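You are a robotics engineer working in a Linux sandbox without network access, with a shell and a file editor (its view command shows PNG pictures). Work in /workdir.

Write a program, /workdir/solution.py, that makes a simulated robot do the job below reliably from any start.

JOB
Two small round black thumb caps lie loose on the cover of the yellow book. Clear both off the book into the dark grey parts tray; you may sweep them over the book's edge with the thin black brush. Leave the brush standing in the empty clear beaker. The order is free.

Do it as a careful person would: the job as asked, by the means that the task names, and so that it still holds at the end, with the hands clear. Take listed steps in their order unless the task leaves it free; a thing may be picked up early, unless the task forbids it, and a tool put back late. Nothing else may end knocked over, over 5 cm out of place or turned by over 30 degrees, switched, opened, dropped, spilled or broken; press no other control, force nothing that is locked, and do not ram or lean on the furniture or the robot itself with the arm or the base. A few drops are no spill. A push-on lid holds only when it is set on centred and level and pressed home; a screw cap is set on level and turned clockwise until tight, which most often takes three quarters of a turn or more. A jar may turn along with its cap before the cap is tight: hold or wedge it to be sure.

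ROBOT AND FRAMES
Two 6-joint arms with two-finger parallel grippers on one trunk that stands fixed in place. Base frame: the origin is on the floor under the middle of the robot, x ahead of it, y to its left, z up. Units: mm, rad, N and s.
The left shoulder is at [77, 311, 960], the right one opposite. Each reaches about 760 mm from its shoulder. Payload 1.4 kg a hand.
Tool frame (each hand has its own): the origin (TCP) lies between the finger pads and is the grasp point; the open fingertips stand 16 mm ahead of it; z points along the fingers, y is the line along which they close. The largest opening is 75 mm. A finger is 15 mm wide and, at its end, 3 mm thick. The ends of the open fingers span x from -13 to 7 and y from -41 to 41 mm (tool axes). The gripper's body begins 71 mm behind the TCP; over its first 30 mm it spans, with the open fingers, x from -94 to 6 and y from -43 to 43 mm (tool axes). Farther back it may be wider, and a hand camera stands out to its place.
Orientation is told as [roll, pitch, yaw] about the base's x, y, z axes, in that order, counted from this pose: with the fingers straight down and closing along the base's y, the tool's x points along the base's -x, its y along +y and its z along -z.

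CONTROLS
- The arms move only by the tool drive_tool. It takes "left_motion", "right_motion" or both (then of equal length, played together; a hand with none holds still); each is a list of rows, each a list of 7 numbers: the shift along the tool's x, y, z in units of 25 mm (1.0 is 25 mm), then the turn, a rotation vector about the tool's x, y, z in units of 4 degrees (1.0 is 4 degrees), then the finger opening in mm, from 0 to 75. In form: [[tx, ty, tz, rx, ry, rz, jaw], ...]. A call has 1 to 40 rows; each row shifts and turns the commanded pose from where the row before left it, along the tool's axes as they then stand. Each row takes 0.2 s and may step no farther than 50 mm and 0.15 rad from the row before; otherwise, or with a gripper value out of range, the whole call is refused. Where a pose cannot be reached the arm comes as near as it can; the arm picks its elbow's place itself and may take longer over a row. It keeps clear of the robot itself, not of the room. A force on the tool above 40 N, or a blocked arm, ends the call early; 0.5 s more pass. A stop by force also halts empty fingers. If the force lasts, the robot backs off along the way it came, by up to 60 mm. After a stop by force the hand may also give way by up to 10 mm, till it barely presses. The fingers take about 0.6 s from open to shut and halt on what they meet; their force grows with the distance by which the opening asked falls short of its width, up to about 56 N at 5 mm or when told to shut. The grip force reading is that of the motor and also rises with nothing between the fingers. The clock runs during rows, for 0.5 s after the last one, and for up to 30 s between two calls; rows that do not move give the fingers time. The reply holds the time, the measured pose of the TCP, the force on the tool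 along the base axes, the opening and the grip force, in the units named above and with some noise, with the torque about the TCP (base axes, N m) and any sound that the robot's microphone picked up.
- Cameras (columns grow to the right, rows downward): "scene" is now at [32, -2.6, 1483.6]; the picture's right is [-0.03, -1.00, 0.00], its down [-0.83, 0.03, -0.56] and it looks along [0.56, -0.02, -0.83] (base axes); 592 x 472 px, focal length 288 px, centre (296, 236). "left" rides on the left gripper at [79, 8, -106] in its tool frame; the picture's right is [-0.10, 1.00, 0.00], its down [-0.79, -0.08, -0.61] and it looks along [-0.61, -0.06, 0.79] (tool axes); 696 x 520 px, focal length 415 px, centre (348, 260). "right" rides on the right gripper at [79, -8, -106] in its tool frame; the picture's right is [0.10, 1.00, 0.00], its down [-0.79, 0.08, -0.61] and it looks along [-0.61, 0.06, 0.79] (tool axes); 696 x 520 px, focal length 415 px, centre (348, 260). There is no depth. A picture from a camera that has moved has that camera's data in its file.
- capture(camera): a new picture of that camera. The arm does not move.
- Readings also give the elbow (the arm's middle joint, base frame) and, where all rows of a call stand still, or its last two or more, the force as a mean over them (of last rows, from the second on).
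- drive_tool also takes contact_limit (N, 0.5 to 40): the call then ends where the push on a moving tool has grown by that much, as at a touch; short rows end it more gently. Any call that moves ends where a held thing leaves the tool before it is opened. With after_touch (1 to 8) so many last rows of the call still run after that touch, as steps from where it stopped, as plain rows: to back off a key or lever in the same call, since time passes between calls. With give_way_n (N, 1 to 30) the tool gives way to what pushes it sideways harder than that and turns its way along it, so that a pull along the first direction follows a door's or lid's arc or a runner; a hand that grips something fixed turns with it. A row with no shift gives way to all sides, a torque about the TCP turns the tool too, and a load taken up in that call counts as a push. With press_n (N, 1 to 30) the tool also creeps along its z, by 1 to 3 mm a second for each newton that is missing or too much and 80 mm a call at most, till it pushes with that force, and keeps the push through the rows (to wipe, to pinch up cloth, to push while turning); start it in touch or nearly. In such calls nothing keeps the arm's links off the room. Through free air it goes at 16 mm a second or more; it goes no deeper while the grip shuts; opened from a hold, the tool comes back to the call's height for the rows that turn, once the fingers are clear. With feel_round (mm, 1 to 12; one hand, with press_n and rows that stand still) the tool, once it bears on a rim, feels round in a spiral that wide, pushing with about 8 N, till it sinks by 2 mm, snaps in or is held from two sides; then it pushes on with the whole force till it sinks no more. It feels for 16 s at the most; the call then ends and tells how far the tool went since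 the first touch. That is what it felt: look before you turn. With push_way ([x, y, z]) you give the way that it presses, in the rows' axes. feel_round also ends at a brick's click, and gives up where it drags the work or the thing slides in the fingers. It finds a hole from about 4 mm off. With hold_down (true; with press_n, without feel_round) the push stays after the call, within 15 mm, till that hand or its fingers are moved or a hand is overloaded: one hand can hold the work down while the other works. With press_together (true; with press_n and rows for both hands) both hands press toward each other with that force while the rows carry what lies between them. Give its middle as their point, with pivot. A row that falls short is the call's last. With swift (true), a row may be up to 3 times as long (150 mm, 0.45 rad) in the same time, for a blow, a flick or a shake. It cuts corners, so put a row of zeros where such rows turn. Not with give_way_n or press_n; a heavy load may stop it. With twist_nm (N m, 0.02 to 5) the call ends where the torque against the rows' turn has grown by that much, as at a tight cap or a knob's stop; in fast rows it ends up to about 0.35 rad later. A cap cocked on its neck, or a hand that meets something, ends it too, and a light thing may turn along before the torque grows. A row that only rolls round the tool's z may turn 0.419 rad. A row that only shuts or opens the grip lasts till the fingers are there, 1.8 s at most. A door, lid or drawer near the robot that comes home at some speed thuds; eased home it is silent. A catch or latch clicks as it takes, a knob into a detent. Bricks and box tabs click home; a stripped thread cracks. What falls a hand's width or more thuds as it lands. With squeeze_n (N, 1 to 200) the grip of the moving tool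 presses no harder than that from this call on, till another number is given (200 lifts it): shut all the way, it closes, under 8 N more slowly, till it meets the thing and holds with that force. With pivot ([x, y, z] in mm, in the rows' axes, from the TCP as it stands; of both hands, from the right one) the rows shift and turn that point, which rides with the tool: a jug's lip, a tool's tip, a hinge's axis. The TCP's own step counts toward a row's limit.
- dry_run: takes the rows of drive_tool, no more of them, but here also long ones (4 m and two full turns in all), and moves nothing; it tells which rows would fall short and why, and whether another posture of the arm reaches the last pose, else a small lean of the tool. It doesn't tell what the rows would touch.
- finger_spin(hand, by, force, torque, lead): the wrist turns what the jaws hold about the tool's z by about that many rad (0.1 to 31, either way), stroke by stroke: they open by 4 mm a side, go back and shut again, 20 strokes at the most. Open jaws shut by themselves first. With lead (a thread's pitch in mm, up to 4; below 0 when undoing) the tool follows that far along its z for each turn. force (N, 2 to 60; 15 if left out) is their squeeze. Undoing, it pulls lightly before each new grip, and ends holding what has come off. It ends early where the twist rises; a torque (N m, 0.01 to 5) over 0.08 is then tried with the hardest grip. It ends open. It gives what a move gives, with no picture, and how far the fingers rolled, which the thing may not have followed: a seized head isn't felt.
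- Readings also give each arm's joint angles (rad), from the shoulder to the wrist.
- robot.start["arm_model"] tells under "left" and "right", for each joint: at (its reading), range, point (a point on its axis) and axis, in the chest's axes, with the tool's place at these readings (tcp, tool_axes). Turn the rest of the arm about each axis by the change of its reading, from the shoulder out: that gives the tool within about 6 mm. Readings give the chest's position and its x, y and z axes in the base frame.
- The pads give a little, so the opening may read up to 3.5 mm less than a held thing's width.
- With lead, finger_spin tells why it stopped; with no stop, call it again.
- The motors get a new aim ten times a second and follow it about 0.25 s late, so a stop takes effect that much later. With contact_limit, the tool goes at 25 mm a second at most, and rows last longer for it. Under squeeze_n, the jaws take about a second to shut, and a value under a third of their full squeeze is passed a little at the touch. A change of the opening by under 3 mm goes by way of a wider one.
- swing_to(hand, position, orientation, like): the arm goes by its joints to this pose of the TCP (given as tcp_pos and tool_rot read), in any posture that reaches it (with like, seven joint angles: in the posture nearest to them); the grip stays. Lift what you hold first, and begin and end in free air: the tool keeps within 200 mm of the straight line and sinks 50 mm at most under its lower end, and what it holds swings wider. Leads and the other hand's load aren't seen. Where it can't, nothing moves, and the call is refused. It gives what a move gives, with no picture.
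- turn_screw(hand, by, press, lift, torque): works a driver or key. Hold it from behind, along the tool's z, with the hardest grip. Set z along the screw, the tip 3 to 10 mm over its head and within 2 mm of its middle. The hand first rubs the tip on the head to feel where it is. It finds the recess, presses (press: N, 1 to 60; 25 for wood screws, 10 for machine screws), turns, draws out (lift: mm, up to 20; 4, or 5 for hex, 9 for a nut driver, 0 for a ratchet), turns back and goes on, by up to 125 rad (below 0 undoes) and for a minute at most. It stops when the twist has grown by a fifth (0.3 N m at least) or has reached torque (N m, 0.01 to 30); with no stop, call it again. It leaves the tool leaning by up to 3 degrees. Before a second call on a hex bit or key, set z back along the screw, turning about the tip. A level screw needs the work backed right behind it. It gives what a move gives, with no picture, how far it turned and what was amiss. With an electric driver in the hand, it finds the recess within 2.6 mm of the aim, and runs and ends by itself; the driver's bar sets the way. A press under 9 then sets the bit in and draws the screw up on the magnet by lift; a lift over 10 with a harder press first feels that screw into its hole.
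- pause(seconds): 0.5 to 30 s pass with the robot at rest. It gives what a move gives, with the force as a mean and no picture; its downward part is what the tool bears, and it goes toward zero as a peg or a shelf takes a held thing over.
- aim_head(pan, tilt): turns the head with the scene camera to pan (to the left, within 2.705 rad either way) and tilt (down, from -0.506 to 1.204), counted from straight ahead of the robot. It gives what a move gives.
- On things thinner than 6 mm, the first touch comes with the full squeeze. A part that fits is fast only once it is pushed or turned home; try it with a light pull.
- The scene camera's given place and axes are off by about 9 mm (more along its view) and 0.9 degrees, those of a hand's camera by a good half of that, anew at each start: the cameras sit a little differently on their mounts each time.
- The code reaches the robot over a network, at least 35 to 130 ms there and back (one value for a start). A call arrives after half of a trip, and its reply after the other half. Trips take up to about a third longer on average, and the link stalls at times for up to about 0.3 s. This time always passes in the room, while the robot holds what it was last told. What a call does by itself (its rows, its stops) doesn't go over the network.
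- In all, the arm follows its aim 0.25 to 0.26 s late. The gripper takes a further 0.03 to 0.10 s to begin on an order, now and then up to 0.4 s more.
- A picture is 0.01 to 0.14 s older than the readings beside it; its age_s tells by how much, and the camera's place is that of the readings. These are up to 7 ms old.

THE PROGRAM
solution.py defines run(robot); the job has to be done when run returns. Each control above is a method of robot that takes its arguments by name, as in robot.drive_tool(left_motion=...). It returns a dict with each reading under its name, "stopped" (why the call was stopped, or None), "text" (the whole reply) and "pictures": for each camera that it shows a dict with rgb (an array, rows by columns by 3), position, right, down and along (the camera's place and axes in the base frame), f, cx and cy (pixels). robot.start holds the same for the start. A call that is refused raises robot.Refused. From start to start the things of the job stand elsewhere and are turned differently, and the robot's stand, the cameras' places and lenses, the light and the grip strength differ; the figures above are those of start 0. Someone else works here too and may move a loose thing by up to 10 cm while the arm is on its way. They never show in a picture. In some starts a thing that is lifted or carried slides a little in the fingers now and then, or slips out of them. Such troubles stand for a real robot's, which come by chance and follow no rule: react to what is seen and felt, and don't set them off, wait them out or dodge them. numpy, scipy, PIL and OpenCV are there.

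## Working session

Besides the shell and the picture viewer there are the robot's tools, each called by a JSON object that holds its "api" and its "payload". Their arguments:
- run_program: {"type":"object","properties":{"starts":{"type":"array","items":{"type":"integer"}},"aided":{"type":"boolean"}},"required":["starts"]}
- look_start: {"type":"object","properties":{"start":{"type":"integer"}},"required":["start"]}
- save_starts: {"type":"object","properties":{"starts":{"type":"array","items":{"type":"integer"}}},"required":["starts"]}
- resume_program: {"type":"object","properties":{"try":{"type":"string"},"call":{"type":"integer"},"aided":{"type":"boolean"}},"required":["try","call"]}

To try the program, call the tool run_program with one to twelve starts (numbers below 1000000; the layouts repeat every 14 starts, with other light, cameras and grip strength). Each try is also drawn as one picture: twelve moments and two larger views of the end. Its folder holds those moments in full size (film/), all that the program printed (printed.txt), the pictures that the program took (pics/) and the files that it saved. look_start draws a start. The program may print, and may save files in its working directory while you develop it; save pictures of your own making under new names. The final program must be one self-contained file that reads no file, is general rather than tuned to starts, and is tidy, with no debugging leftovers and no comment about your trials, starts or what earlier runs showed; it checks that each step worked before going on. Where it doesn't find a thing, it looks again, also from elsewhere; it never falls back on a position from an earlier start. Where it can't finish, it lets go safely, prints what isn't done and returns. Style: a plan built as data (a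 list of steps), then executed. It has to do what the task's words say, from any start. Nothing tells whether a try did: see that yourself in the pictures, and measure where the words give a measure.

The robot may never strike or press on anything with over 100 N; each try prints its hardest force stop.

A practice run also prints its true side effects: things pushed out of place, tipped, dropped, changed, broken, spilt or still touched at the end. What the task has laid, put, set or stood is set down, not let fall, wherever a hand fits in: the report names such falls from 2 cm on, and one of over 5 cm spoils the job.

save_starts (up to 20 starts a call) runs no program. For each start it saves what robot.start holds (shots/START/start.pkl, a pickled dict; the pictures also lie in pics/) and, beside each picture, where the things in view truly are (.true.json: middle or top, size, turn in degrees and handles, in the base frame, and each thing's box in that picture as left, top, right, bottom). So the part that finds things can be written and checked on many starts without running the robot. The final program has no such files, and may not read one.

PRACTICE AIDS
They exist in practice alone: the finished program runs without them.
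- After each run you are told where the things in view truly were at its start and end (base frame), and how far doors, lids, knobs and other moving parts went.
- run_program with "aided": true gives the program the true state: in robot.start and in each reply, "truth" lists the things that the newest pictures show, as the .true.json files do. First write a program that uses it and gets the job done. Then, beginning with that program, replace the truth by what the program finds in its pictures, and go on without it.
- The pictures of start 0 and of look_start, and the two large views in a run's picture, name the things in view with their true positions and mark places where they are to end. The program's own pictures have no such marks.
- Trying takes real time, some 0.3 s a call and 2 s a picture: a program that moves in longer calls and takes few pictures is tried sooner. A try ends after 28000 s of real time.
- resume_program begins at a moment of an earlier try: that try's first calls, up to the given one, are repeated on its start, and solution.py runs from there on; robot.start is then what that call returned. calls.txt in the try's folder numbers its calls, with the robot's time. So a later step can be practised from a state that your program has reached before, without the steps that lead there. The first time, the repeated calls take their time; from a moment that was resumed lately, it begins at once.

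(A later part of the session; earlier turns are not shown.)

```bash
cd /workdir && wc -l src/*.py && cat src/10_head.py src/20_kin.py src/30_plan.py
```

```text
   91 src/10_head.py
   54 src/20_kin.py
  223 src/30_plan.py
  147 src/40_arm.py
  238 src/50_see.py
  140 src/60_find.py
  363 src/70_job.py
 1256 total
"""Put both thumb caps into the parts tray and stand the brush in the beaker.

The head camera finds the things roughly. Before each grip and each release the
hand's own camera measures the target again, so that the arm's errors cancel.
Lengths are in mm and angles in rad, in the base frame unless noted.
"""
from dataclasses import dataclass, field, replace
from itertools import islice, product
from typing import Callable

import cv2
import numpy as np
from scipy.ndimage import correlate1d, maximum_filter1d
from scipy.spatial import ConvexHull, KDTree
from scipy.spatial.transform import Rotation

X, Y, Z = np.eye(3)
DEG = np.pi / 180

# The things: sizes as length, width and height.
TABLE_Z = 750.0
NOTEBOOK = (210.0, 155.0, 13.0)
BOOK = (178.0, 112.0, 22.0)
TRAY = (110.0, 80.0, 16.0)
TRAY_WALL, TRAY_FLOOR = 2.0, 1.5
CAP_RADIUS, CAP_HEIGHT = 12.5, 18.0
BRUSH = (138.0, 14.0, 17.0)
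BEAKER_RADIUS, BEAKER_HEIGHT, BEAKER_FLOOR = 35.5, 95.0, 4.0
STACK_Z = TABLE_Z + NOTEBOOK[2]


class Setback(Exception):
    """A step did not work out; the job is looked at again and retried."""


# ---------------------------------------------------------------- geometry

def turn(axis, angle):
    """Rotation matrices about a unit axis; axis and angle may be arrays."""
    return Rotation.from_rotvec(np.asarray(angle, float)[..., None] * axis).as_matrix()


def tool_axes(heading, tilt):
    """Tool axes with a level closing line, the fingers tilted towards the heading."""
    return turn(Z, heading) @ turn(Y, np.pi - np.asarray(tilt))


def unit(vector):
    return vector / np.linalg.norm(vector, axis=-1, keepdims=True)


def bearing(vector):
    return np.arctan2(vector[..., 1], vector[..., 0])


def grid(*ranges):
    """All combinations of the given values, one array for each range."""
    return [a.ravel() for a in np.meshgrid(*ranges, indexing="ij")]


@dataclass
class Pose:
    """One rigid frame or an array of them. A thing's origin is the middle of its foot."""
    p: np.ndarray
    R: np.ndarray = field(default_factory=lambda: np.eye(3))

    def __matmul__(self, other):
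        return Pose(self.p + (self.R @ other.p[..., None])[..., 0], self.R @ other.R)

    def __add__(self, shift):
        return Pose(self.p + shift, self.R)

    def __getitem__(self, index):
        return Pose(self.p[index], self.R[index])

    def inverse(self):
        back = np.swapaxes(self.R, -1, -2)
        return Pose(-(back @ self.p[..., None])[..., 0], back)

    def outward(self, points):
        """Points of this frame in the base frame."""
        return points @ np.swapaxes(self.R, -1, -2) + self.p[..., None, :]

    def inward(self, points):
        """Points of the base frame in this frame."""
        return (points - self.p) @ self.R

    def levelled(self):
        return Pose(self.p, turn(Z, bearing(self.R[:, 0])))


# ---------------------------------------------------------------- kinematics

SIDE = {"left": 1, "right": -1}
UPPER_ARM, FOREARM, FOREARM_BEND = 264.0, np.hypot(245, 60), np.arctan2(60, 245)
SHOULDER_OFFSET, WRIST_LINK = 20.0, 74.0
WRIST_TO_TCP = np.array([44.0, 0.0, 166.3])
JOINT_LOW = np.array([-2.58, -1.53, FOREARM_BEND + 0.15, -1.53, 0.2, -2.05])
JOINT_HIGH = np.array([3.01, 2.05, 3.05, 1.53, np.pi - 0.2, 2.05])


def shoulder(hand):
    return np.array([60.0, 300.0 * SIDE[hand], 960.0])


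def tool_pose(hand, joints):
    """Forward kinematics for one or many sets of six joint angles."""
    swing, lift, elbow, pitch, yaw, roll = np.moveaxis(joints, -1, 0)
    side = SIDE[hand]
    plane = turn(Z, -side * swing)
    fore = lift + elbow - np.pi / 2
    link = plane @ turn(Y, fore + pitch)
    axes = link @ turn(Z, side * (yaw - np.pi / 2)) @ turn(X, -side * roll) @ turn(Y, np.pi / 2)
    wrist = (shoulder(hand) + SHOULDER_OFFSET * plane @ X + UPPER_ARM * plane @ turn(Y, lift) @ Z
             + FOREARM * plane @ turn(Y, fore - FOREARM_BEND) @ X + WRIST_LINK * link @ X)
    return Pose(wrist + axes @ WRIST_TO_TCP, axes)


def joints_for(hand, pose):
    """Inverse kinematics: the joint angles and their least distance from a limit."""
    side = SIDE[hand]
    wrist = pose.p - pose.R @ WRIST_TO_TCP - shoulder(hand)
    azimuth = bearing(wrist)
    local = turn(Z, -azimuth) @ pose.R
    yaw = np.arcsin(np.clip(local[..., 1, 2], -1, 1))
    slope = np.arctan2(-local[..., 2, 2], local[..., 0, 2])
    roll = np.arctan2(local[..., 1, 0], local[..., 1, 1])
    out = np.hypot(wrist[..., 0], wrist[..., 1]) - SHOULDER_OFFSET - WRIST_LINK * np.cos(slope)
    up = wrist[..., 2] + WRIST_LINK * np.sin(slope)
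    bend = np.arccos(np.clip((out ** 2 + up ** 2 - UPPER_ARM ** 2 - FOREARM ** 2)
                             / (2 * UPPER_ARM * FOREARM), -1, 1))
    lift = np.arctan2(out, up) - np.arctan2(FOREARM * np.sin(bend),
                                            UPPER_ARM + FOREARM * np.cos(bend))
    elbow = bend + FOREARM_BEND
    joints = np.stack([-side * azimuth, lift, elbow, slope - lift - elbow + np.pi / 2,
                       np.pi / 2 + side * yaw, -side * roll], axis=-1)
    return joints, np.minimum(joints - JOINT_LOW, JOINT_HIGH - joints).min(axis=-1)


def strain(hand, *poses):
    """A cost that grows near the joints' limits and is infinite beyond them."""
    margin = np.min([joints_for(hand, pose)[1] for pose in poses], axis=0)
    return np.where(margin > 0.02, (np.maximum(0.35 - margin, 0) / 0.15) ** 2, np.inf)


# ---------------------------------------------------------------- free space

# A finger in tool axes: x, z and the thickness there.
FINGER = np.array([(6, 16, 3), (-5, 16, 3), (7, 8, 5), (-13, 8, 5), (7, 0, 6), (-20, 0, 6),
                   (7, -10, 10), (-30, -10, 10), (7, -20, 14), (-39, -20, 14), (7, -32, 21),
                   (-52, -32, 21), (7, -45, 29), (-30, -45, 29), (-72, -42, 29), (-94, -49, 29),
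                   (7, -66, 29), (-94, -66, 29)], float)
HAND_BODY = np.vstack([
    np.column_stack(grid([-94, -60, -27, 7], [-47, -16, 16, 47], [-60, -85])),
    np.column_stack(grid([-74, -44, -14], [-28, 28], [-120, -160, -200])),
    np.column_stack(grid([5, 25, 45, 65], [0], [-111, -121])),
    np.column_stack(grid([-11, 11], [-19, 0, 19], [-11, 11])) @ turn(Y, 38 * DEG) + [85, 0, -114],
])
HAND_CAMERA = np.array([79.0, 0.0, -106.0])


def finger_points(opening):
    x, z, thickness = FINGER.T
    return np.vstack([np.column_stack([x, side * (opening / 2 + depth * thickness), z])
                      for side, depth in product((-1, 1), (0, 1))])


def hand_shape(opening):
    """The convex parts of a hand that its own camera sees."""
    fingers = np.split(finger_points(opening), 2)
    return [HAND_BODY[:32]] + [f[side * (f[:, 2] + 10) >= 0] for f in fingers for side in (-1, 1)]


def outside_rectangle(pose, size, points):
    """Level distance of points from a thing's outline, negative within it."""
    excess = np.abs(pose.inward(points)[..., :2]) - np.array(size[:2]) / 2
    return np.linalg.norm(np.maximum(excess, 0), axis=-1) + np.minimum(excess.max(axis=-1), 0)


def outside_circle(pose, radius, points):
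    return np.linalg.norm((points - pose.p)[..., :2], axis=-1) - radius


@dataclass
class Layout:
    """Where the things were last seen; None for what was not."""
    notebook: Pose = None
    book: Pose = None
    tray: Pose = None
    beaker: Pose = None
    brush: Pose = None
    caps: list = field(default_factory=list)
    table: float = TABLE_Z
    beaker_filled: bool = False

    def shifted(self, shift):
        """The same layout as an arm reads it whose readings are off by a shift."""
        moved = {name: pose + shift for name, pose in vars(self).items() if isinstance(pose, Pose)}
        return replace(self, caps=[cap + shift for cap in self.caps], table=self.table + shift[2],
                       **moved)

    def in_tray(self, cap):
        return outside_rectangle(self.tray, TRAY, cap.p) < -3

    def support(self, point, margin=0):
        """The height of what a thing at this place would rest on."""
        for pose, size, top in ((self.book, BOOK, BOOK[2]), (self.tray, TRAY, TRAY_FLOOR),
                                (self.notebook, NOTEBOOK, NOTEBOOK[2])):
            if pose is not None and outside_rectangle(pose, size, point) < margin:
                return pose.p[2] + top
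        return self.table

    def clearance(self, points):
        """The least distance of each set of points from the table and the things."""
        solids = [(outside_circle(cap, CAP_RADIUS, points), cap.p[2] + CAP_HEIGHT)
                  for cap in self.caps]
        for pose, size in ((self.notebook, NOTEBOOK), (self.book, BOOK), (self.brush, BRUSH)):
            if pose is not None:
                solids.append((outside_rectangle(pose, size, points), pose.p[2] + size[2]))
        if self.tray is not None:
            edge = outside_rectangle(self.tray, TRAY, points)
            solids.append((np.maximum(edge, -edge - TRAY_WALL), self.tray.p[2] + TRAY[2]))
        if self.beaker is not None:
            extra = 30 * self.beaker_filled
            solids.append((outside_circle(self.beaker, BEAKER_RADIUS + 3 + extra / 2, points),
                           self.beaker.p[2] + BEAKER_HEIGHT + extra))
        least = points[..., 2] - self.table
        for aside, top in solids:
            above = points[..., 2] - top
            least = np.minimum(least, np.hypot(np.maximum(aside, 0), np.maximum(above, 0))
                               + np.minimum(np.maximum(aside, above), 0))
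        return least.min(axis=-1)

    def crowding(self, tool, opening, floor=-np.inf):
        """A cost for a hand near the things; its fingers may come down to the floor height."""
        fingers = tool.outward(finger_points(opening))
        fingers[..., 2] = np.maximum(fingers[..., 2], floor + 10)
        return (tightness(self.clearance(fingers), 1, 10)
                + tightness(self.clearance(tool.outward(HAND_BODY)), 5, 25))


def tightness(gap, least, ample):
    return np.where(gap >= least, 4 * (np.maximum(ample - gap, 0) / (ample - least)) ** 2, np.inf)


def cheapest(cost, dearer_cost, count=600):
    """Add a dearer cost to the most promising candidates; give the best one's index and cost."""
    short = np.argsort(cost)[:count]
    total = cost[short] + dearer_cost(short)
    return short[np.argmin(total)], total.min()


# ---------------------------------------------------------------- grips and places

CAP_OPENING, CAP_RELEASE, BRUSH_OPENING = 44.0, 31.0, 36.0
CAP_TIP_HEIGHT = 8.5          # fingertips over an upright cap's foot: they take its top disc
BRUSH_HOLD = 48.0             # from the brush's middle to the fingers
STANDOFF = 50.0


@dataclass
class Grip:
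    """A way to take a thing: the hand, its pose and what speaks against it."""
    hand: str
    tool: Pose
    thing: Pose
    cost: float


def best_grip(grips, name):
    grip = min(grips, key=lambda grip: grip.cost, default=None)
    if grip is None or not np.isfinite(grip.cost):
        raise Setback(f"no hand can take the {name} to its place")
    return grip


def fingertips_at(point, axes):
    """Tool poses whose fingertips stand on a point, their pads above it."""
    ends = axes @ np.array([[6.0, -5.0], [0.0, 0.0], [16.0, 16.0]])
    pad = axes @ np.array([0.0, 0.0, 11.0])
    pad[..., 2] = ends[..., 2, :].min(axis=-1)
    return Pose(point - pad, axes)


def cap_place(layout, hand, held, taken_tilt):
    """The best tool pose to set a cap down in the tray; held is its foot in tool axes."""
    tray = layout.tray
    along, across = grid(np.arange(-32, 33, 8.0), np.arange(-16, 17, 8.0))
    spots = tray.outward(np.column_stack([along, across, np.full_like(along, TRAY_FLOOR)]))
    room = -outside_rectangle(tray, TRAY, spots) - TRAY_WALL
    for cap in layout.caps:
        room = np.minimum(room, outside_circle(cap, CAP_RADIUS, spots))
    spot_cost = tightness(room - CAP_RADIUS, 3, 16)
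    if not any(map(layout.in_tray, layout.caps)):
        far = unit((tray.p - shoulder(hand)) * [1, 1, 0])
        spot_cost = spot_cost + np.maximum(16 - (spots - tray.p) @ far, 0) / 12
    spot, swing, lean = grid(np.arange(len(spots)), np.arange(-60, 61, 10) * DEG,
                             np.arange(-12, 13, 4) * DEG)
    axes = tool_axes(bearing(tray.p - shoulder(hand)) + swing, taken_tilt + lean)
    foot = spots[spot] + np.outer(CAP_RADIUS * np.abs(np.sin(lean)), Z)
    tool = Pose(foot - axes @ held, axes)
    cost = (spot_cost[spot] + strain(hand, tool, tool + STANDOFF * Z)
            + swing ** 2 + (lean / (8 * DEG)) ** 2)
    best, total = cheapest(cost, lambda i: layout.crowding(tool[i], CAP_RELEASE, tray.p[2]))
    return tool[best], total


def cap_grips(layout, cap):
    """Grips on a cap, rated also by how well the same hand can set it down in the tray."""
    layout = replace(layout, caps=[other for other in layout.caps if other is not cap])
    swing = np.arange(-70, 71, 10) * DEG
    for hand, tilt in product(SIDE, np.arange(12, 57, 4) * DEG):
        axes = tool_axes(bearing(cap.p - shoulder(hand)) + swing, np.full_like(swing, tilt))
        tool = fingertips_at(cap.p + CAP_TIP_HEIGHT * Z, axes)
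        cost = (strain(hand, tool, tool + STANDOFF * Z) + swing ** 2 + tilt ** 2
                + layout.crowding(tool, CAP_OPENING, cap.p[2]))
        if np.isfinite(cost.min()):
            best = tool[np.argmin(cost)]
            yield Grip(hand, best, cap,
                       cost.min() + cap_place(layout, hand, best.inward(cap.p), tilt)[1])


def tray_lookout(layout, hand, place):
    """A tool pose over a place in the tray, drawn back so that the camera sees the whole tray."""
    back = np.arange(0, 81, 10.0)
    shifts = STANDOFF * Z - np.outer(back, unit(place.R[:, 2] * [1, 1, 0] - place.R[:, 0] * [1, 1, 0]))
    tool = Pose(place.p + shifts, np.tile(place.R, (len(back), 1, 1)))
    corners = layout.tray.outward(np.column_stack(grid([-1, 1], [-1, 1], [1])) * TRAY / 2)
    unseen = np.maximum(place.inward(corners)[:, 0].max() - shifts @ place.R[:, 0] - 55, 0)
    return tool[np.argmin((unseen / 15) ** 2 + back / 100 + strain(hand, tool)
                          + layout.crowding(tool, CAP_RELEASE))]


def brush_tip(held):
    """The end of a held brush that is far from the fingers, and the way to it, in tool axes."""
    way = held.R[:, 0] * np.sign(held.p @ held.R[:, 0])
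    return held.p + BRUSH[0] / 2 * way + 3 * held.R[:, 2], way


def brush_place(layout, hand, held):
    """Tool poses over and in the beaker for a brush whose pose is given in tool axes."""
    tip, way = brush_tip(held)
    lean, towards, spin = grid(np.array([4, 10, 16, 22]) * DEG, np.arange(0, 360, 30) * DEG,
                               np.arange(0, 360, 10) * DEG)
    slant = turn(turn(Z, towards) @ X, lean)
    axes = slant @ turn(Z, spin) @ turn(Y, np.pi - np.arctan2(way[0], way[2]))
    down = axes @ way
    depth = BEAKER_HEIGHT - BEAKER_FLOOR
    inside = Pose(layout.beaker.p + BEAKER_FLOOR * Z + depth / 2 * (down / -down[:, 2:] + Z)
                  - axes @ tip, axes)
    over = Pose(layout.beaker.p + (BEAKER_HEIGHT + 30) * Z - axes @ tip, axes)
    cost = strain(hand, inside, over) + (lean / (14 * DEG)) ** 2
    best, total = cheapest(cost, lambda i: layout.crowding(inside[i], BRUSH_OPENING), 150)
    return over[best], inside[best], total


def brush_grips(layout):
    """Grips near an end of the lying brush; those that stand it bristles up are preferred."""
    brush, layout = layout.brush, replace(layout, brush=None)
    for hand, end, facing, tilt in product(SIDE, (-1, 1), (-1, 1), np.arange(-15, 46, 5) * DEG):
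        way = end * brush.R[:, 0]
        tool = fingertips_at(brush.p + BRUSH_HOLD * way, tool_axes(bearing(facing * way), tilt))
        cost = (strain(hand, tool, tool + STANDOFF * Z) + 1 - end
                + layout.crowding(tool, BRUSH_OPENING, brush.p[2]))
        if np.isfinite(cost):
            yield Grip(hand, tool, brush, cost + brush_place(layout, hand, tool.inverse() @ brush)[2])
```

```bash
cd /workdir && cat src/40_arm.py src/50_see.py
```

```text
# ---------------------------------------------------------------- moving an arm

STICTION = np.array([3, 14, 5, 5, 4, 5]) * 1e-3   # how far each joint trails its command
FAST, GENTLE, SLOW = 1.0, 0.5, 0.15               # shares of the longest row
ROW_SHIFT, ROW_TURN = 30.0, 0.09
EMPTY_WIDTH = 2.5                                 # fingers closer than this hold nothing


def line(start, end, count=12):
    """Poses on the straight way from one pose to another."""
    share = np.linspace(0, 1, count)
    twist = Rotation.from_matrix(start.R.T @ end.R).as_rotvec()
    return Pose(start.p + np.outer(share, end.p - start.p), start.R @ turn(twist, share))


def effort(start, end):
    """How many rows at full speed a step takes."""
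    step = start.inverse() @ end
    return np.maximum(np.linalg.norm(step.p, axis=-1) / ROW_SHIFT,
                      Rotation.from_matrix(step.R).magnitude() / ROW_TURN)


class Arm:
    """Drives one arm along joint paths, making up for the friction in its joints."""

    def __init__(self, robot, hand):
        self.robot, self.hand, self.reading = robot, hand, robot.start
        self.opening = 75.0
        self.load = np.empty((0, 3))      # points of the held thing in tool axes
        self.restart()

    def restart(self):
        self.command, self.lead, self.trim = self.pose, np.zeros(6), np.zeros(6)

    @property
    def pose(self):
        angles = self.reading[f"{self.hand}_tool_rot"]
        return Pose(np.array(self.reading[f"{self.hand}_tcp_pos"]),
                    Rotation.from_euler("xyz", angles).as_matrix() @ turn(Y, np.pi))

    @property
    def joints(self):
        return np.delete(self.reading[f"{self.hand}_joint angles"], 2)

    @property
    def width(self):
        return self.reading[f"{self.hand}_width"]

    @property
    def body(self):
        """Points on the hand and along the forearm."""
        hand = self.pose.outward(np.vstack([-WRIST_TO_TCP, finger_points(self.width), HAND_BODY]))
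        return np.vstack([hand, np.linspace(hand[0], self.reading[f"{self.hand}_elbow"], 10)])

    def drive(self, poses, **options):
        rows = []
        for pose in poses:
            way = line(self.command, pose, int(effort(self.command, pose) / 1.6) + 2)
            steps = way[:-1].inverse() @ way[1:]
            rows += np.column_stack([steps.p / 25, Rotation.from_matrix(steps.R).as_rotvec() / (4 * DEG),
                                     np.full(len(steps.p), self.opening)]).tolist()
            self.command = pose
        for first in range(0, len(rows), 40):
            options[f"{self.hand}_motion"] = rows[first:first + 40]
            try:
                self.reading = self.robot.drive_tool(**options)
            except self.robot.Refused as refusal:
                raise Setback(str(refusal)) from refusal
            if self.reading["stopped"] or "out of reach" in self.reading["text"]:
                self.restart()
                raise Setback(self.reading["stopped"] or f"the {self.hand} arm fell short")
        if len(self.load) and self.width < EMPTY_WIDTH:
            raise Setback("the held thing slipped out")

    def set_fingers(self, opening, **options):
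        self.opening = opening
        self.drive([self.command] * 2, **options)

    def follow(self, path, speed):
        """Run through joint angles, easing in and out and leading each joint by its stiction."""
        leads = [self.lead]
        for change in np.diff(path, axis=0):
            leads.append(np.clip(leads[-1] + 3 * change, -STICTION, STICTION))
        self.lead = leads[-1]
        aims = path + leads + self.trim
        aims[0] = joints_for(self.hand, self.command)[0]
        poses = tool_pose(self.hand, aims)
        way = np.r_[0, np.cumsum(effort(poses[:-1], poses[1:]))]
        share = np.linspace(0, 1, int(way[-1] / speed) + 2)[1:]
        stops = way[-1] * np.r_[share ** 2 * (3 - 2 * share), 1]
        rows = tool_pose(self.hand, np.column_stack([np.interp(stops, way, a) for a in aims.T]))
        self.drive([rows[i] for i in range(len(stops))])

    def slide(self, goal, speed=GENTLE):
        """Move the tool in a straight line."""
        path, margin = joints_for(self.hand, line(self.pose, goal))
        if margin[1:].min() < -0.1:
            raise Setback(f"the {self.hand} arm cannot reach")
        self.follow(path, speed)

    def settle(self, goal, tolerance=1.5):
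        """Move straight to a pose in free air, and correct until the readings agree with it."""
        self.slide(goal, SLOW)
        for _ in range(4):
            if np.linalg.norm(self.pose.p - goal.p) < tolerance:
                break
            miss = joints_for(self.hand, goal)[0] - joints_for(self.hand, self.pose)[0]
            self.trim = np.clip(self.trim + 0.6 * miss, -0.04, 0.04)
            self.slide(goal, SLOW)

    def travel(self, goal, layout, speed=FAST, ample=45):
        """Go by the joints to a pose, rising and arching as far as the things require."""
        points = np.vstack([finger_points(max(self.width, self.opening)), HAND_BODY, self.load])
        start, arch = self.pose, np.outer(np.sin(np.linspace(0, np.pi, 40)), [0, -1, 0, 0, 0, 0])
        for first, last, middle in sorted(product((0, 15, 35, 70, 120, 200), repeat=3), key=sum):
            up, up_margin = joints_for(self.hand, line(start, start + first * Z))
            down, down_margin = joints_for(self.hand, line(goal + last * Z, goal))
            if min(up_margin.min(), down_margin.min()) < min(-0.05, up_margin[0]):
                continue
            path = np.vstack([up, np.linspace(up[-1], down[0], 40) + arch * middle / 400, down])
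            swept = tool_pose(self.hand, path).outward(points)
            gaps = layout.clearance(swept)
            needed = np.min([gaps[end] - 2 + 0.2 * np.abs(swept - swept[end]).max(axis=(1, 2))
                             for end in (0, -1)], axis=0)
            if np.all(gaps >= np.minimum(needed, ample)):
                return self.follow(path, speed)
        raise Setback(f"the {self.hand} arm finds no free way")


def viewpoint(layout, hand, other, target, distance, tilt, heading=None):
    """A tool pose clear of the other arm whose camera has the target just beyond the fingertips."""
    radial = bearing(target - shoulder(hand))
    swing, lean = grid(np.arange(-90, 91, 10) * DEG, np.arange(-20, 51, 5) * DEG)
    axes = tool_axes((radial if heading is None else heading) + swing, tilt + lean)
    tool = Pose(target - axes @ (HAND_CAMERA + distance * turn(Y, -24 * DEG) @ Z), axes)

    def crowding(index):
        points = tool[index].outward(np.vstack([finger_points(75), HAND_BODY]))
        return (tightness(layout.clearance(points), 30, 60)
                + tightness(KDTree(other.body).query(points)[0].min(axis=-1), 90, 150))

    best, total = cheapest(strain(hand, tool) + 2 * swing ** 2 + 4 * lean ** 2, crowding)
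    if not np.isfinite(total):
        raise Setback(f"the {hand} hand finds no place to look from")
    return tool[best]


# ---------------------------------------------------------------- how the things look

def block(length, width, low, high, corner=1.0, middle=0.0):
    """Corner points of a box with rounded upright edges."""
    angle = (np.arange(16) + 0.5) * np.pi / 8
    outward = np.column_stack([np.cos(angle), np.sin(angle)])
    ring = np.sign(outward) * [length / 2 - corner, width / 2 - corner] + corner * outward
    return np.vstack([np.column_stack([ring + [middle, 0], np.full(16, z)]) for z in (low, high)])


def lathed(*profile):
    """Points of a round body, from pairs of radius and height."""
    ring = turn(Z, np.arange(32) * np.pi / 16) @ X
    return np.vstack([radius * ring + height * Z for radius, height in profile])


@dataclass
class Look:
    """A thing's convex parts, and the channel of a picture in which it is darker than the rest."""
    parts: list
    yaws: tuple = (0.0,)        # the turns on its foot that look different
    channel: str = "not_black"
    contrast: float = 0.25      # what counts as a clear edge
    line: bool = False          # only its outline is dark
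    hint: "Look" = None         # a fainter outline that adds to the evidence

    @property
    def height(self):
        """How far the middle of its outline lies over its foot."""
        return np.vstack(self.parts)[:, 2].mean()

    def tumbled(self, axes, yaws):
        """The same thing, resting on another side."""
        points = np.vstack(self.parts) @ axes.T
        foot = points.min(axis=0) + np.ptp(points, axis=0) * [0.5, 0.5, 0]
        return replace(self, parts=[part @ axes.T - foot for part in self.parts], yaws=yaws)


FULL_TURN = tuple(np.arange(0, 360, 6) * DEG)
HALF_TURN = FULL_TURN[:30]
CAP_LOOK = Look([lathed((CAP_RADIUS, 0), (11.8, 3.5), (9.6, 6.8), (7, 8.7), (3.5, 9.8)),
                 lathed((3.5, 9), (3.5, 15)),
                 lathed((5, 12.5), (8.5, 14.7), (8.6, 17), (7.6, CAP_HEIGHT))])
CAP_LOOKS = [CAP_LOOK, CAP_LOOK.tumbled(turn(Y, np.pi), (0.0,)),
             CAP_LOOK.tumbled(turn(Y, 104 * DEG), FULL_TURN[::5])]
BRUSH_LOOK = Look([block(104, 9, 0.5, 5.5, 3, -17), block(40, 13, 0, 6, 4, 49),
                   block(30, 9, 6, BRUSH[2], 1, 49)], FULL_TURN, contrast=0.4)
BRUSH_LOOKS = [BRUSH_LOOK.tumbled(turn(X, roll * DEG), FULL_TURN) for roll in (0, 90, -90, 180)]
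STICK_LOOK = Look([lathed((3.7, 0), (3.7, 100))])       # the brush's shaft, from its low end
TRAY_LOOK = Look([block(*TRAY[:2], 0, TRAY[2], 8)], HALF_TURN, "not_grey", 0.4)
BOOK_LOOK = Look([block(*BOOK[:2], BOOK[2] - 1, BOOK[2])], HALF_TURN, "not_yellow", 0.5)
NOTEBOOK_LOOK = Look([block(*NOTEBOOK[:2], NOTEBOOK[2] - 1, NOTEBOOK[2])], HALF_TURN, "not_green", 0.5)
BEAKER_LOOK = Look([lathed((BEAKER_RADIUS - 0.7, BEAKER_HEIGHT - 0.7))], channel="value",
                   contrast=0.06, line=True,
                   hint=Look([lathed((BEAKER_RADIUS, 0))], channel="not_grey", contrast=0.04))
FINGERTIP = np.array([(4.4, 3.4, 17.3), (4.4, 0.6, 17.3), (-6.3, 0.6, 17.3), (-15.8, 0.6, 8),
                      (-20, 0.6, 1.7), (5.6, 7.5, -11.5)])

# ---------------------------------------------------------------- pictures

TABLE_COLOUR = np.array([1.0, 0.81, 0.75])
STEP_EDGE = np.array([-1, -1, -1, -1, 0, 1, 1, 1, 1]) / 4
LINE_EDGE = np.array([1, 1, 1, 0, 0, -1, -1.3, -1.4, -1.3, -1, 0, 0, 1, 1, 1]) / 6
RESTING = np.array([30, 30, 10, 2 * DEG, 2 * DEG, 20 * DEG])    # doubt about a place and turn


def blur(image, sigma):
    return cv2.GaussianBlur(image, (0, 0), sigma)


def sample(image, pixels):
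    places = np.asarray(pixels, np.float32).reshape(len(pixels), -1, 2)
    return cv2.remap(image, places, None, cv2.INTER_LINEAR).reshape(pixels.shape[:-1])


def ramp(value, low, high):
    return np.clip((value - low) / (high - low), 0, 1)


@dataclass
class Match:
    """A look laid on a picture, and how well it agrees with it."""
    look: Look
    pose: Pose
    score: float


def ranked(matches):
    return sorted(matches, key=lambda match: -match.score)


def best_of(matches):
    return ranked(matches)[0]


class Picture:
    """A picture with its camera, and the part of it that nothing known hides."""

    def __init__(self, shot, gain, mount_error):
        self.rgb = blur((shot["rgb"] * gain).astype(np.float32), 0.5)
        red, green, blue = cv2.split(self.rgb)
        value = (red + green) / 2
        warmth = blur(np.maximum(red, green) - blue, 1)
        self.channels = {"value": value,
                         "not_black": value + 2 * np.maximum(green - blue - 0.03, 0),
                         "not_grey": 3 * np.maximum(warmth, 0) + np.maximum(value - 0.7, 0) + 0.1,
                         "not_yellow": ramp(np.minimum(red, green) - blue, 0.45, 0.2),
                         "not_green": ramp((green - red) / (value + 0.1), 0.35, 0.05)}
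        self.slopes = {name: np.gradient(np.log(blur(channel, 1.3) + 0.1))[::-1]
                       for name, channel in self.channels.items()}
        self.free = np.ones_like(value)
        self.wobble = 0.0       # how far the camera may be tilted from its given axes
        self.free[[0, -1]] = self.free[:, [0, -1]] = 0
        axes = np.column_stack([shot["right"], shot["down"], shot["along"]])
        self.camera = Pose(shot["position"] + axes @ mount_error, axes)
        self.focal, self.centre = shot["f"], np.array([shot["cx"], shot["cy"]]) - 0.5

    def project(self, points):
        local = self.camera.inward(points)
        return local[..., :2] / np.maximum(local[..., 2:], 1) * self.focal + self.centre

    def shows(self, points):
        return sample(self.free, self.project(np.atleast_2d(points))) > 0.5

    def cover(self, pose, parts, margin=4):
        for part in parts:
            hull = cv2.convexHull(self.project(pose.outward(part)).astype(np.int32))
            cv2.fillConvexPoly(self.free, hull, 0)
            cv2.polylines(self.free, [hull], True, 0, 2 * margin)

    def at_height(self, point, height):
        """Where the line of sight through a point meets a level plane."""
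        sight = point - self.camera.p
        return point + sight * (height - point[2]) / sight[2]

    def across(self, point):
        """The matrix that keeps the part of a shift at this point that the camera sees."""
        sight = unit(point - self.camera.p)
        return np.eye(3) - np.outer(sight, sight)

    def outline(self, look, pose, count):
        """Points on a thing's silhouette, denser at its corners, and their outward normals."""
        parts = [pose.outward(part) for part in look.parts]
        hulls = [ConvexHull(self.project(part), qhull_options="QJ") for part in parts]
        starts = np.vstack([part[hull.vertices] for part, hull in zip(parts, hulls)])
        ends = np.vstack([part[np.roll(hull.vertices, -1)] for part, hull in zip(parts, hulls)])
        sides = self.project(ends) - self.project(starts)
        way = np.r_[0, np.cumsum(np.linalg.norm(sides, axis=1) ** 0.7)]
        share, side = np.modf(np.interp((np.arange(count) + 0.5) / count * way[-1], way,
                                        np.arange(len(way))))
        side = side.astype(int)
        points = starts[side] + share[:, None] * (ends - starts)[side]
        normals = unit(sides[side, ::-1] * [1, -1])
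        beyond = np.column_stack([self.project(points) + normals, np.ones(count)])
        exposed = np.all([(beyond @ hull.equations.T).max(axis=1) > 0 for hull in hulls], axis=0)
        return points[exposed], normals[exposed]

    def pixel_size(self, point):
        return np.linalg.norm(point - self.camera.p) / self.focal

    def scores(self, look, pose, shifts):
        """How clearly a thing's outline shows, up to 1, at each shift from a pose."""
        points, normals = self.outline(look, pose, 36 + 12 * len(look.parts))
        lens = np.float32(self.camera.R @ np.array([[self.focal, 0, 0], [0, self.focal, 0],
                                                    [*self.centre, 1]]))
        column, row, depth = (np.add.outer(a, b, dtype=np.float32) for a, b in
                              zip((shifts @ lens).T, ((points - self.camera.p) @ lens).T))
        pixels = cv2.merge([column / np.maximum(depth, 1), row / np.maximum(depth, 1)])
        image, normals = self.channels[look.channel], np.float32(normals)
        across = np.float32(1.3 + 1 / self.pixel_size(pose.p)) * normals
        dark, light = sample(image, pixels - across), sample(image, pixels + across)
        weight = sample(self.free, pixels)
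        if look.line:
            dark, light = sample(image, pixels), np.minimum(dark, light) + np.abs(dark - light) / 8
        else:
            right, down = (sample(slope, pixels) for slope in self.slopes[look.channel])
            weight *= cv2.pow((right * normals[:, 0] + down * normals[:, 1])
                              / (cv2.magnitude(right, down) + 1e-6), 6)
        clearness = np.clip((light - dark) / (light + dark + 0.1) / look.contrast, -1, 1)
        own = np.mean(clearness * weight, axis=1)
        return 0.73 * own + 0.27 * self.scores(look.hint, pose, shifts) if look.hint else own

    def search(self, look, pose, reach, plane=None):
        """The best match as a pose is shifted by up to reach, in a plane or across the view."""
        sight = self.camera.inward(pose.p)
        if sight[2] < max(50, *np.abs(sight[:2]) - reach):
            return Match(look, pose, 0)
        step = (1 + self.pixel_size(pose.p)) * (0.5 if look.line else 1)
        steps = np.linspace(-reach, reach, 2 * min(int(reach / step) + 1, 90) + 1)
        shifts = np.column_stack(grid(steps, steps)) @ (plane or self.camera.R.T[:2])
        scores = self.scores(look, pose, shifts)
        return Match(look, pose + shifts[scores.argmax()], scores.max())

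    def fit(self, look, pose, doubt):
        """Pull a thing's outline onto the edges in the picture."""
        change, fitted = np.zeros(6), pose
        for leeway in (3, 3, 2.5, 2, 1.5, 1.5, 1.2):
            span = round(max(2, leeway / self.pixel_size(pose.p)))
            points, normals = self.outline(look, fitted, 200)
            pixels = self.project(points)
            offsets = np.arange(-span - 4, span + 4.1, 0.5)
            probes = pixels[:, None] + offsets[:, None] * normals[:, None]
            profile = sample(self.channels[look.channel], probes)
            response = (correlate1d(profile, LINE_EDGE if look.line else STEP_EDGE)
                        / (profile.mean(axis=1, keepdims=True) + 0.1))
            peaks = (response == maximum_filter1d(response, 5)) & (np.abs(offsets) <= span)
            merit = peaks * ramp(response / look.contrast, 0.6, 3) / (1 + (offsets / span) ** 2 / 2)
            miss = offsets[np.argmax(merit, axis=1)]
            trust = merit.max(axis=1) * sample(self.free, probes).min(axis=1)
            slant = -np.sum(normals * (pixels - self.centre), axis=1)
            pull = (np.column_stack([self.focal * normals, slant]) @ self.camera.R.T
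                    / self.camera.inward(points)[:, 2:])
            slope = np.hstack([pull, np.cross(points - fitted.p, pull)])
            weighted = slope.T * (0.3 * trust / (1 + (2 * miss / span) ** 2) ** 2)
            change += np.linalg.solve(weighted @ slope + np.diag(doubt ** -2),
                                      weighted @ miss - change / doubt ** 2)
            fitted = Pose(pose.p + change[:3], turn(change[3:], 1) @ pose.R)
        return Match(look, fitted, self.scores(look, fitted, np.zeros((1, 3))).item())

    def variants(self, match):
        """Poses a little nearer and farther than a match, and tilted as the camera may be."""
        rise = match.look.height * match.pose.R[:, 2]
        middle = match.pose.p + rise
        angles = {-self.wobble, 0.0, self.wobble}
        for depth, nod, roll in product((-0.06, -0.03, 0, 0.03), angles, angles):
            tilt = turn(self.camera.R @ [nod, 0, roll], 1)
            yield Pose(middle + depth * (middle - self.camera.p) - tilt @ rise, tilt @ match.pose.R)

    def find(self, look, poses, reach, plane=None, doubt=RESTING):
        """Search around each pose, vary and fit the most promising matches, and give the best."""
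        matches = ranked(self.search(look, pose, reach, plane) for pose in poses)
        if matches[0].score <= 0:
            return matches[0]
        matches = ranked(self.search(look, pose, 5)
                         for match in matches[:4] for pose in self.variants(match))
        return best_of(self.fit(look, match.pose, doubt) for match in matches[:6] if match.score > 0)
```

```bash
cd /workdir && cat src/60_find.py
```

```text
# ---------------------------------------------------------------- finding the things

WORK_MIDDLE, WORK_EXTENT = np.array([610.0, 0.0, TABLE_Z]), (190, 460)


def table_gain(picture):
    """The colour gains that give the bare table its known colour."""
    spots = WORK_MIDDLE + np.column_stack(grid(*[range(-e, e, 8) for e in WORK_EXTENT], [0]))
    red, green, blue = colours = np.array([sample(channel, picture.project(spots))
                                           for channel in cv2.split(picture.rgb)])
    bare = (picture.shows(spots) & (red > 0.5) & (green > 0.6 * red) & (green < 0.87 * red)
            & (blue > 0.75 * green))
    return TABLE_COLOUR / np.median(colours[:, bare], axis=1) if bare.sum() > 100 else np.ones(3)


def find_mount_error(picture, tool, opening):
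    """How far a hand camera sits from its given place, judged by the fingertips it shows."""
    tips = Look([(FINGERTIP + opening / 2 * Y) * [1, side, 1] for side in (-1, 1)])
    poses = [tool + step * unit(tool.p - picture.camera.p) for step in range(-20, 21, 4)]
    seen = picture.find(tips, poses, 14, doubt=np.r_[[20] * 3, [0.4 * DEG] * 3])
    if seen.score < 0.35:
        raise Setback("a hand camera does not show its fingertips")
    return (tool.p - seen.pose.p) @ picture.camera.R


def set_down(picture, match, height):
    """A match's pose, moved along the line of sight until it rests level at a height."""
    rise, pose = match.look.height, match.pose
    return Pose(picture.at_height(pose.p + rise * pose.R[:, 2], height + rise) - rise * Z,
                pose.R).levelled()


def resting_place(picture, layout, match):
    """The place nearest to a match, on its line of sight, where something holds it up."""
    levels = np.cumsum([layout.table, NOTEBOOK[2], TRAY_FLOOR, BOOK[2] - TRAY_FLOOR])
    places = [set_down(picture, match, level) for level in levels]
    return min(places, key=lambda place: (
        not layout.support(place.p, -10) - 1 < place.p[2] < layout.support(place.p, 10) + 1,
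        np.linalg.norm(place.p - match.pose.p)))


def find_anywhere(picture, look, middle, extent):
    """The best match in an area for a thing that rests at the height of its middle."""
    tile = np.linalg.norm(middle - picture.camera.p) / 4
    counts = np.ceil(2 * np.array(extent) / tile)
    steps = [(np.arange(n) * 2 + 1 - n) * e / n for n, e in zip(counts, extent)]
    poses = [Pose(middle + [x, y, 0], turn(Z, yaw)) for x, y, yaw in product(*steps, look.yaws)]
    return picture.find(look, poses, max(extent / counts), plane=(X, Y))


def find_near(picture, look, pose, reach, yaws=(0.0,)):
    """The best match for a thing within reach of a pose, turned by one of the yaws."""
    away = 0.05 * (pose.p + look.height * pose.R[:, 2] - picture.camera.p)
    count = round(reach / np.linalg.norm(away))
    poses = [Pose(pose.p + step * away, pose.R @ turn(Z, yaw))
             for step, yaw in product(range(-count, count + 1), yaws)]
    return picture.find(look, poses, reach)


def find_tray(picture, tray, reach):
    """The best match for the tray near its known pose; the book may hide a part of it."""
    free = picture.free
    picture.free = free * cv2.erode(picture.channels["not_yellow"], np.ones((9, 9)))
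    match = find_near(picture, TRAY_LOOK, tray, reach, np.array([-5, 0, 5]) * DEG)
    picture.free = free
    return match


def find_things(picture, layout):
    """Add to the layout what it lacks, as far as a picture of the whole table shows it."""
    def find(look, least_score, height, middle=WORK_MIDDLE, extent=WORK_EXTENT):
        match = find_anywhere(picture, look, np.r_[middle[:2], height], extent)
        return set_down(picture, match, height) if match.score > least_score else None

    layout.beaker = layout.beaker or find(BEAKER_LOOK, 0.42, TABLE_Z)
    brush = None if layout.brush else find(BRUSH_LOOK, 0.66, TABLE_Z)
    layout.book = layout.book or find(BOOK_LOOK, 0.55, STACK_Z)
    if layout.book:
        layout.tray = layout.tray or find(TRAY_LOOK, 0.6, STACK_Z, layout.book.p, (210, 210))
        for pose, look in ((layout.book, BOOK_LOOK), (layout.tray, TRAY_LOOK)):
            if pose:
                picture.cover(pose, look.parts, 1)
        layout.notebook = layout.notebook or find(NOTEBOOK_LOOK, 0.12, TABLE_Z, layout.book.p,
                                                  (70, 70))
    if brush:
        layout.brush = resting_place(picture, layout, Match(BRUSH_LOOK, brush, 1))


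def find_caps(picture, find):
    """One cap after another, however it lies; find gives the best match for a look."""
    for look, least_score in zip(CAP_LOOKS, (0.55, 0.65, 0.65)):
        for _ in range(4):
            match = find(look)
            if match.score < least_score:
                break
            picture.cover(match.pose, look.parts, 1)
            yield match


def find_resting_caps(picture, layout, widely):
    """The caps on the book and in the tray, or also on the table around them."""
    areas = [(layout.book.p + BOOK[2] * Z, (110, 110)), (layout.tray.p, (55, 55))]
    if widely:
        areas.append(((layout.book.p + layout.tray.p - NOTEBOOK[2] * Z) / 2, (250, 300)))
    for match in find_caps(picture, lambda look: best_of(find_anywhere(picture, look, *area)
                                                         for area in areas)):
        place = resting_place(picture, layout, match)
        if abs(place.p[2] - match.pose.p[2]) < 22:
            yield place


def find_lying_brush(picture, brush):
    """The best match for the brush near its known pose, either way round and on any side."""
    yaws = np.add.outer([0, 180], [-6, -3, 0, 3, 6]).ravel() * DEG
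    best = Match(BRUSH_LOOK, brush, 0)
    for look in BRUSH_LOOKS:
        best = best_of([best, find_near(picture, look, brush, 50, yaws)])
        if best.score > 0.8:
            break
    return best


def find_held_brush(picture, look, tool, held):
    """The best match for the brush in a hand, in which it may have swivelled."""
    pad = Pose(12 * Z)
    poses = [tool @ pad @ Pose(np.zeros(3), turn(Y, angle * DEG)) @ pad.inverse() @ held
             for angle in range(-24, 25, 4)]
    return picture.find(look, poses, 45, doubt=np.r_[[20] * 3, [5 * DEG] * 3])


def find_standing_brush(picture, beaker):
    """The best match for the brush's shaft, leaning from the beaker's floor to its rim."""
    poses = []
    for towards, lean in product(FULL_TURN[::2], np.arange(2, 35, 4) * DEG):
        axes = turn(Z, towards) @ turn(Y, lean)
        out = BEAKER_RADIUS - 5 - (BEAKER_HEIGHT - BEAKER_FLOOR) * np.tan(lean)
        poses.append(beaker @ Pose(turn(Z, towards) @ [out, 0, BEAKER_FLOOR], axes))
    return picture.find(STICK_LOOK, poses, 5)
```

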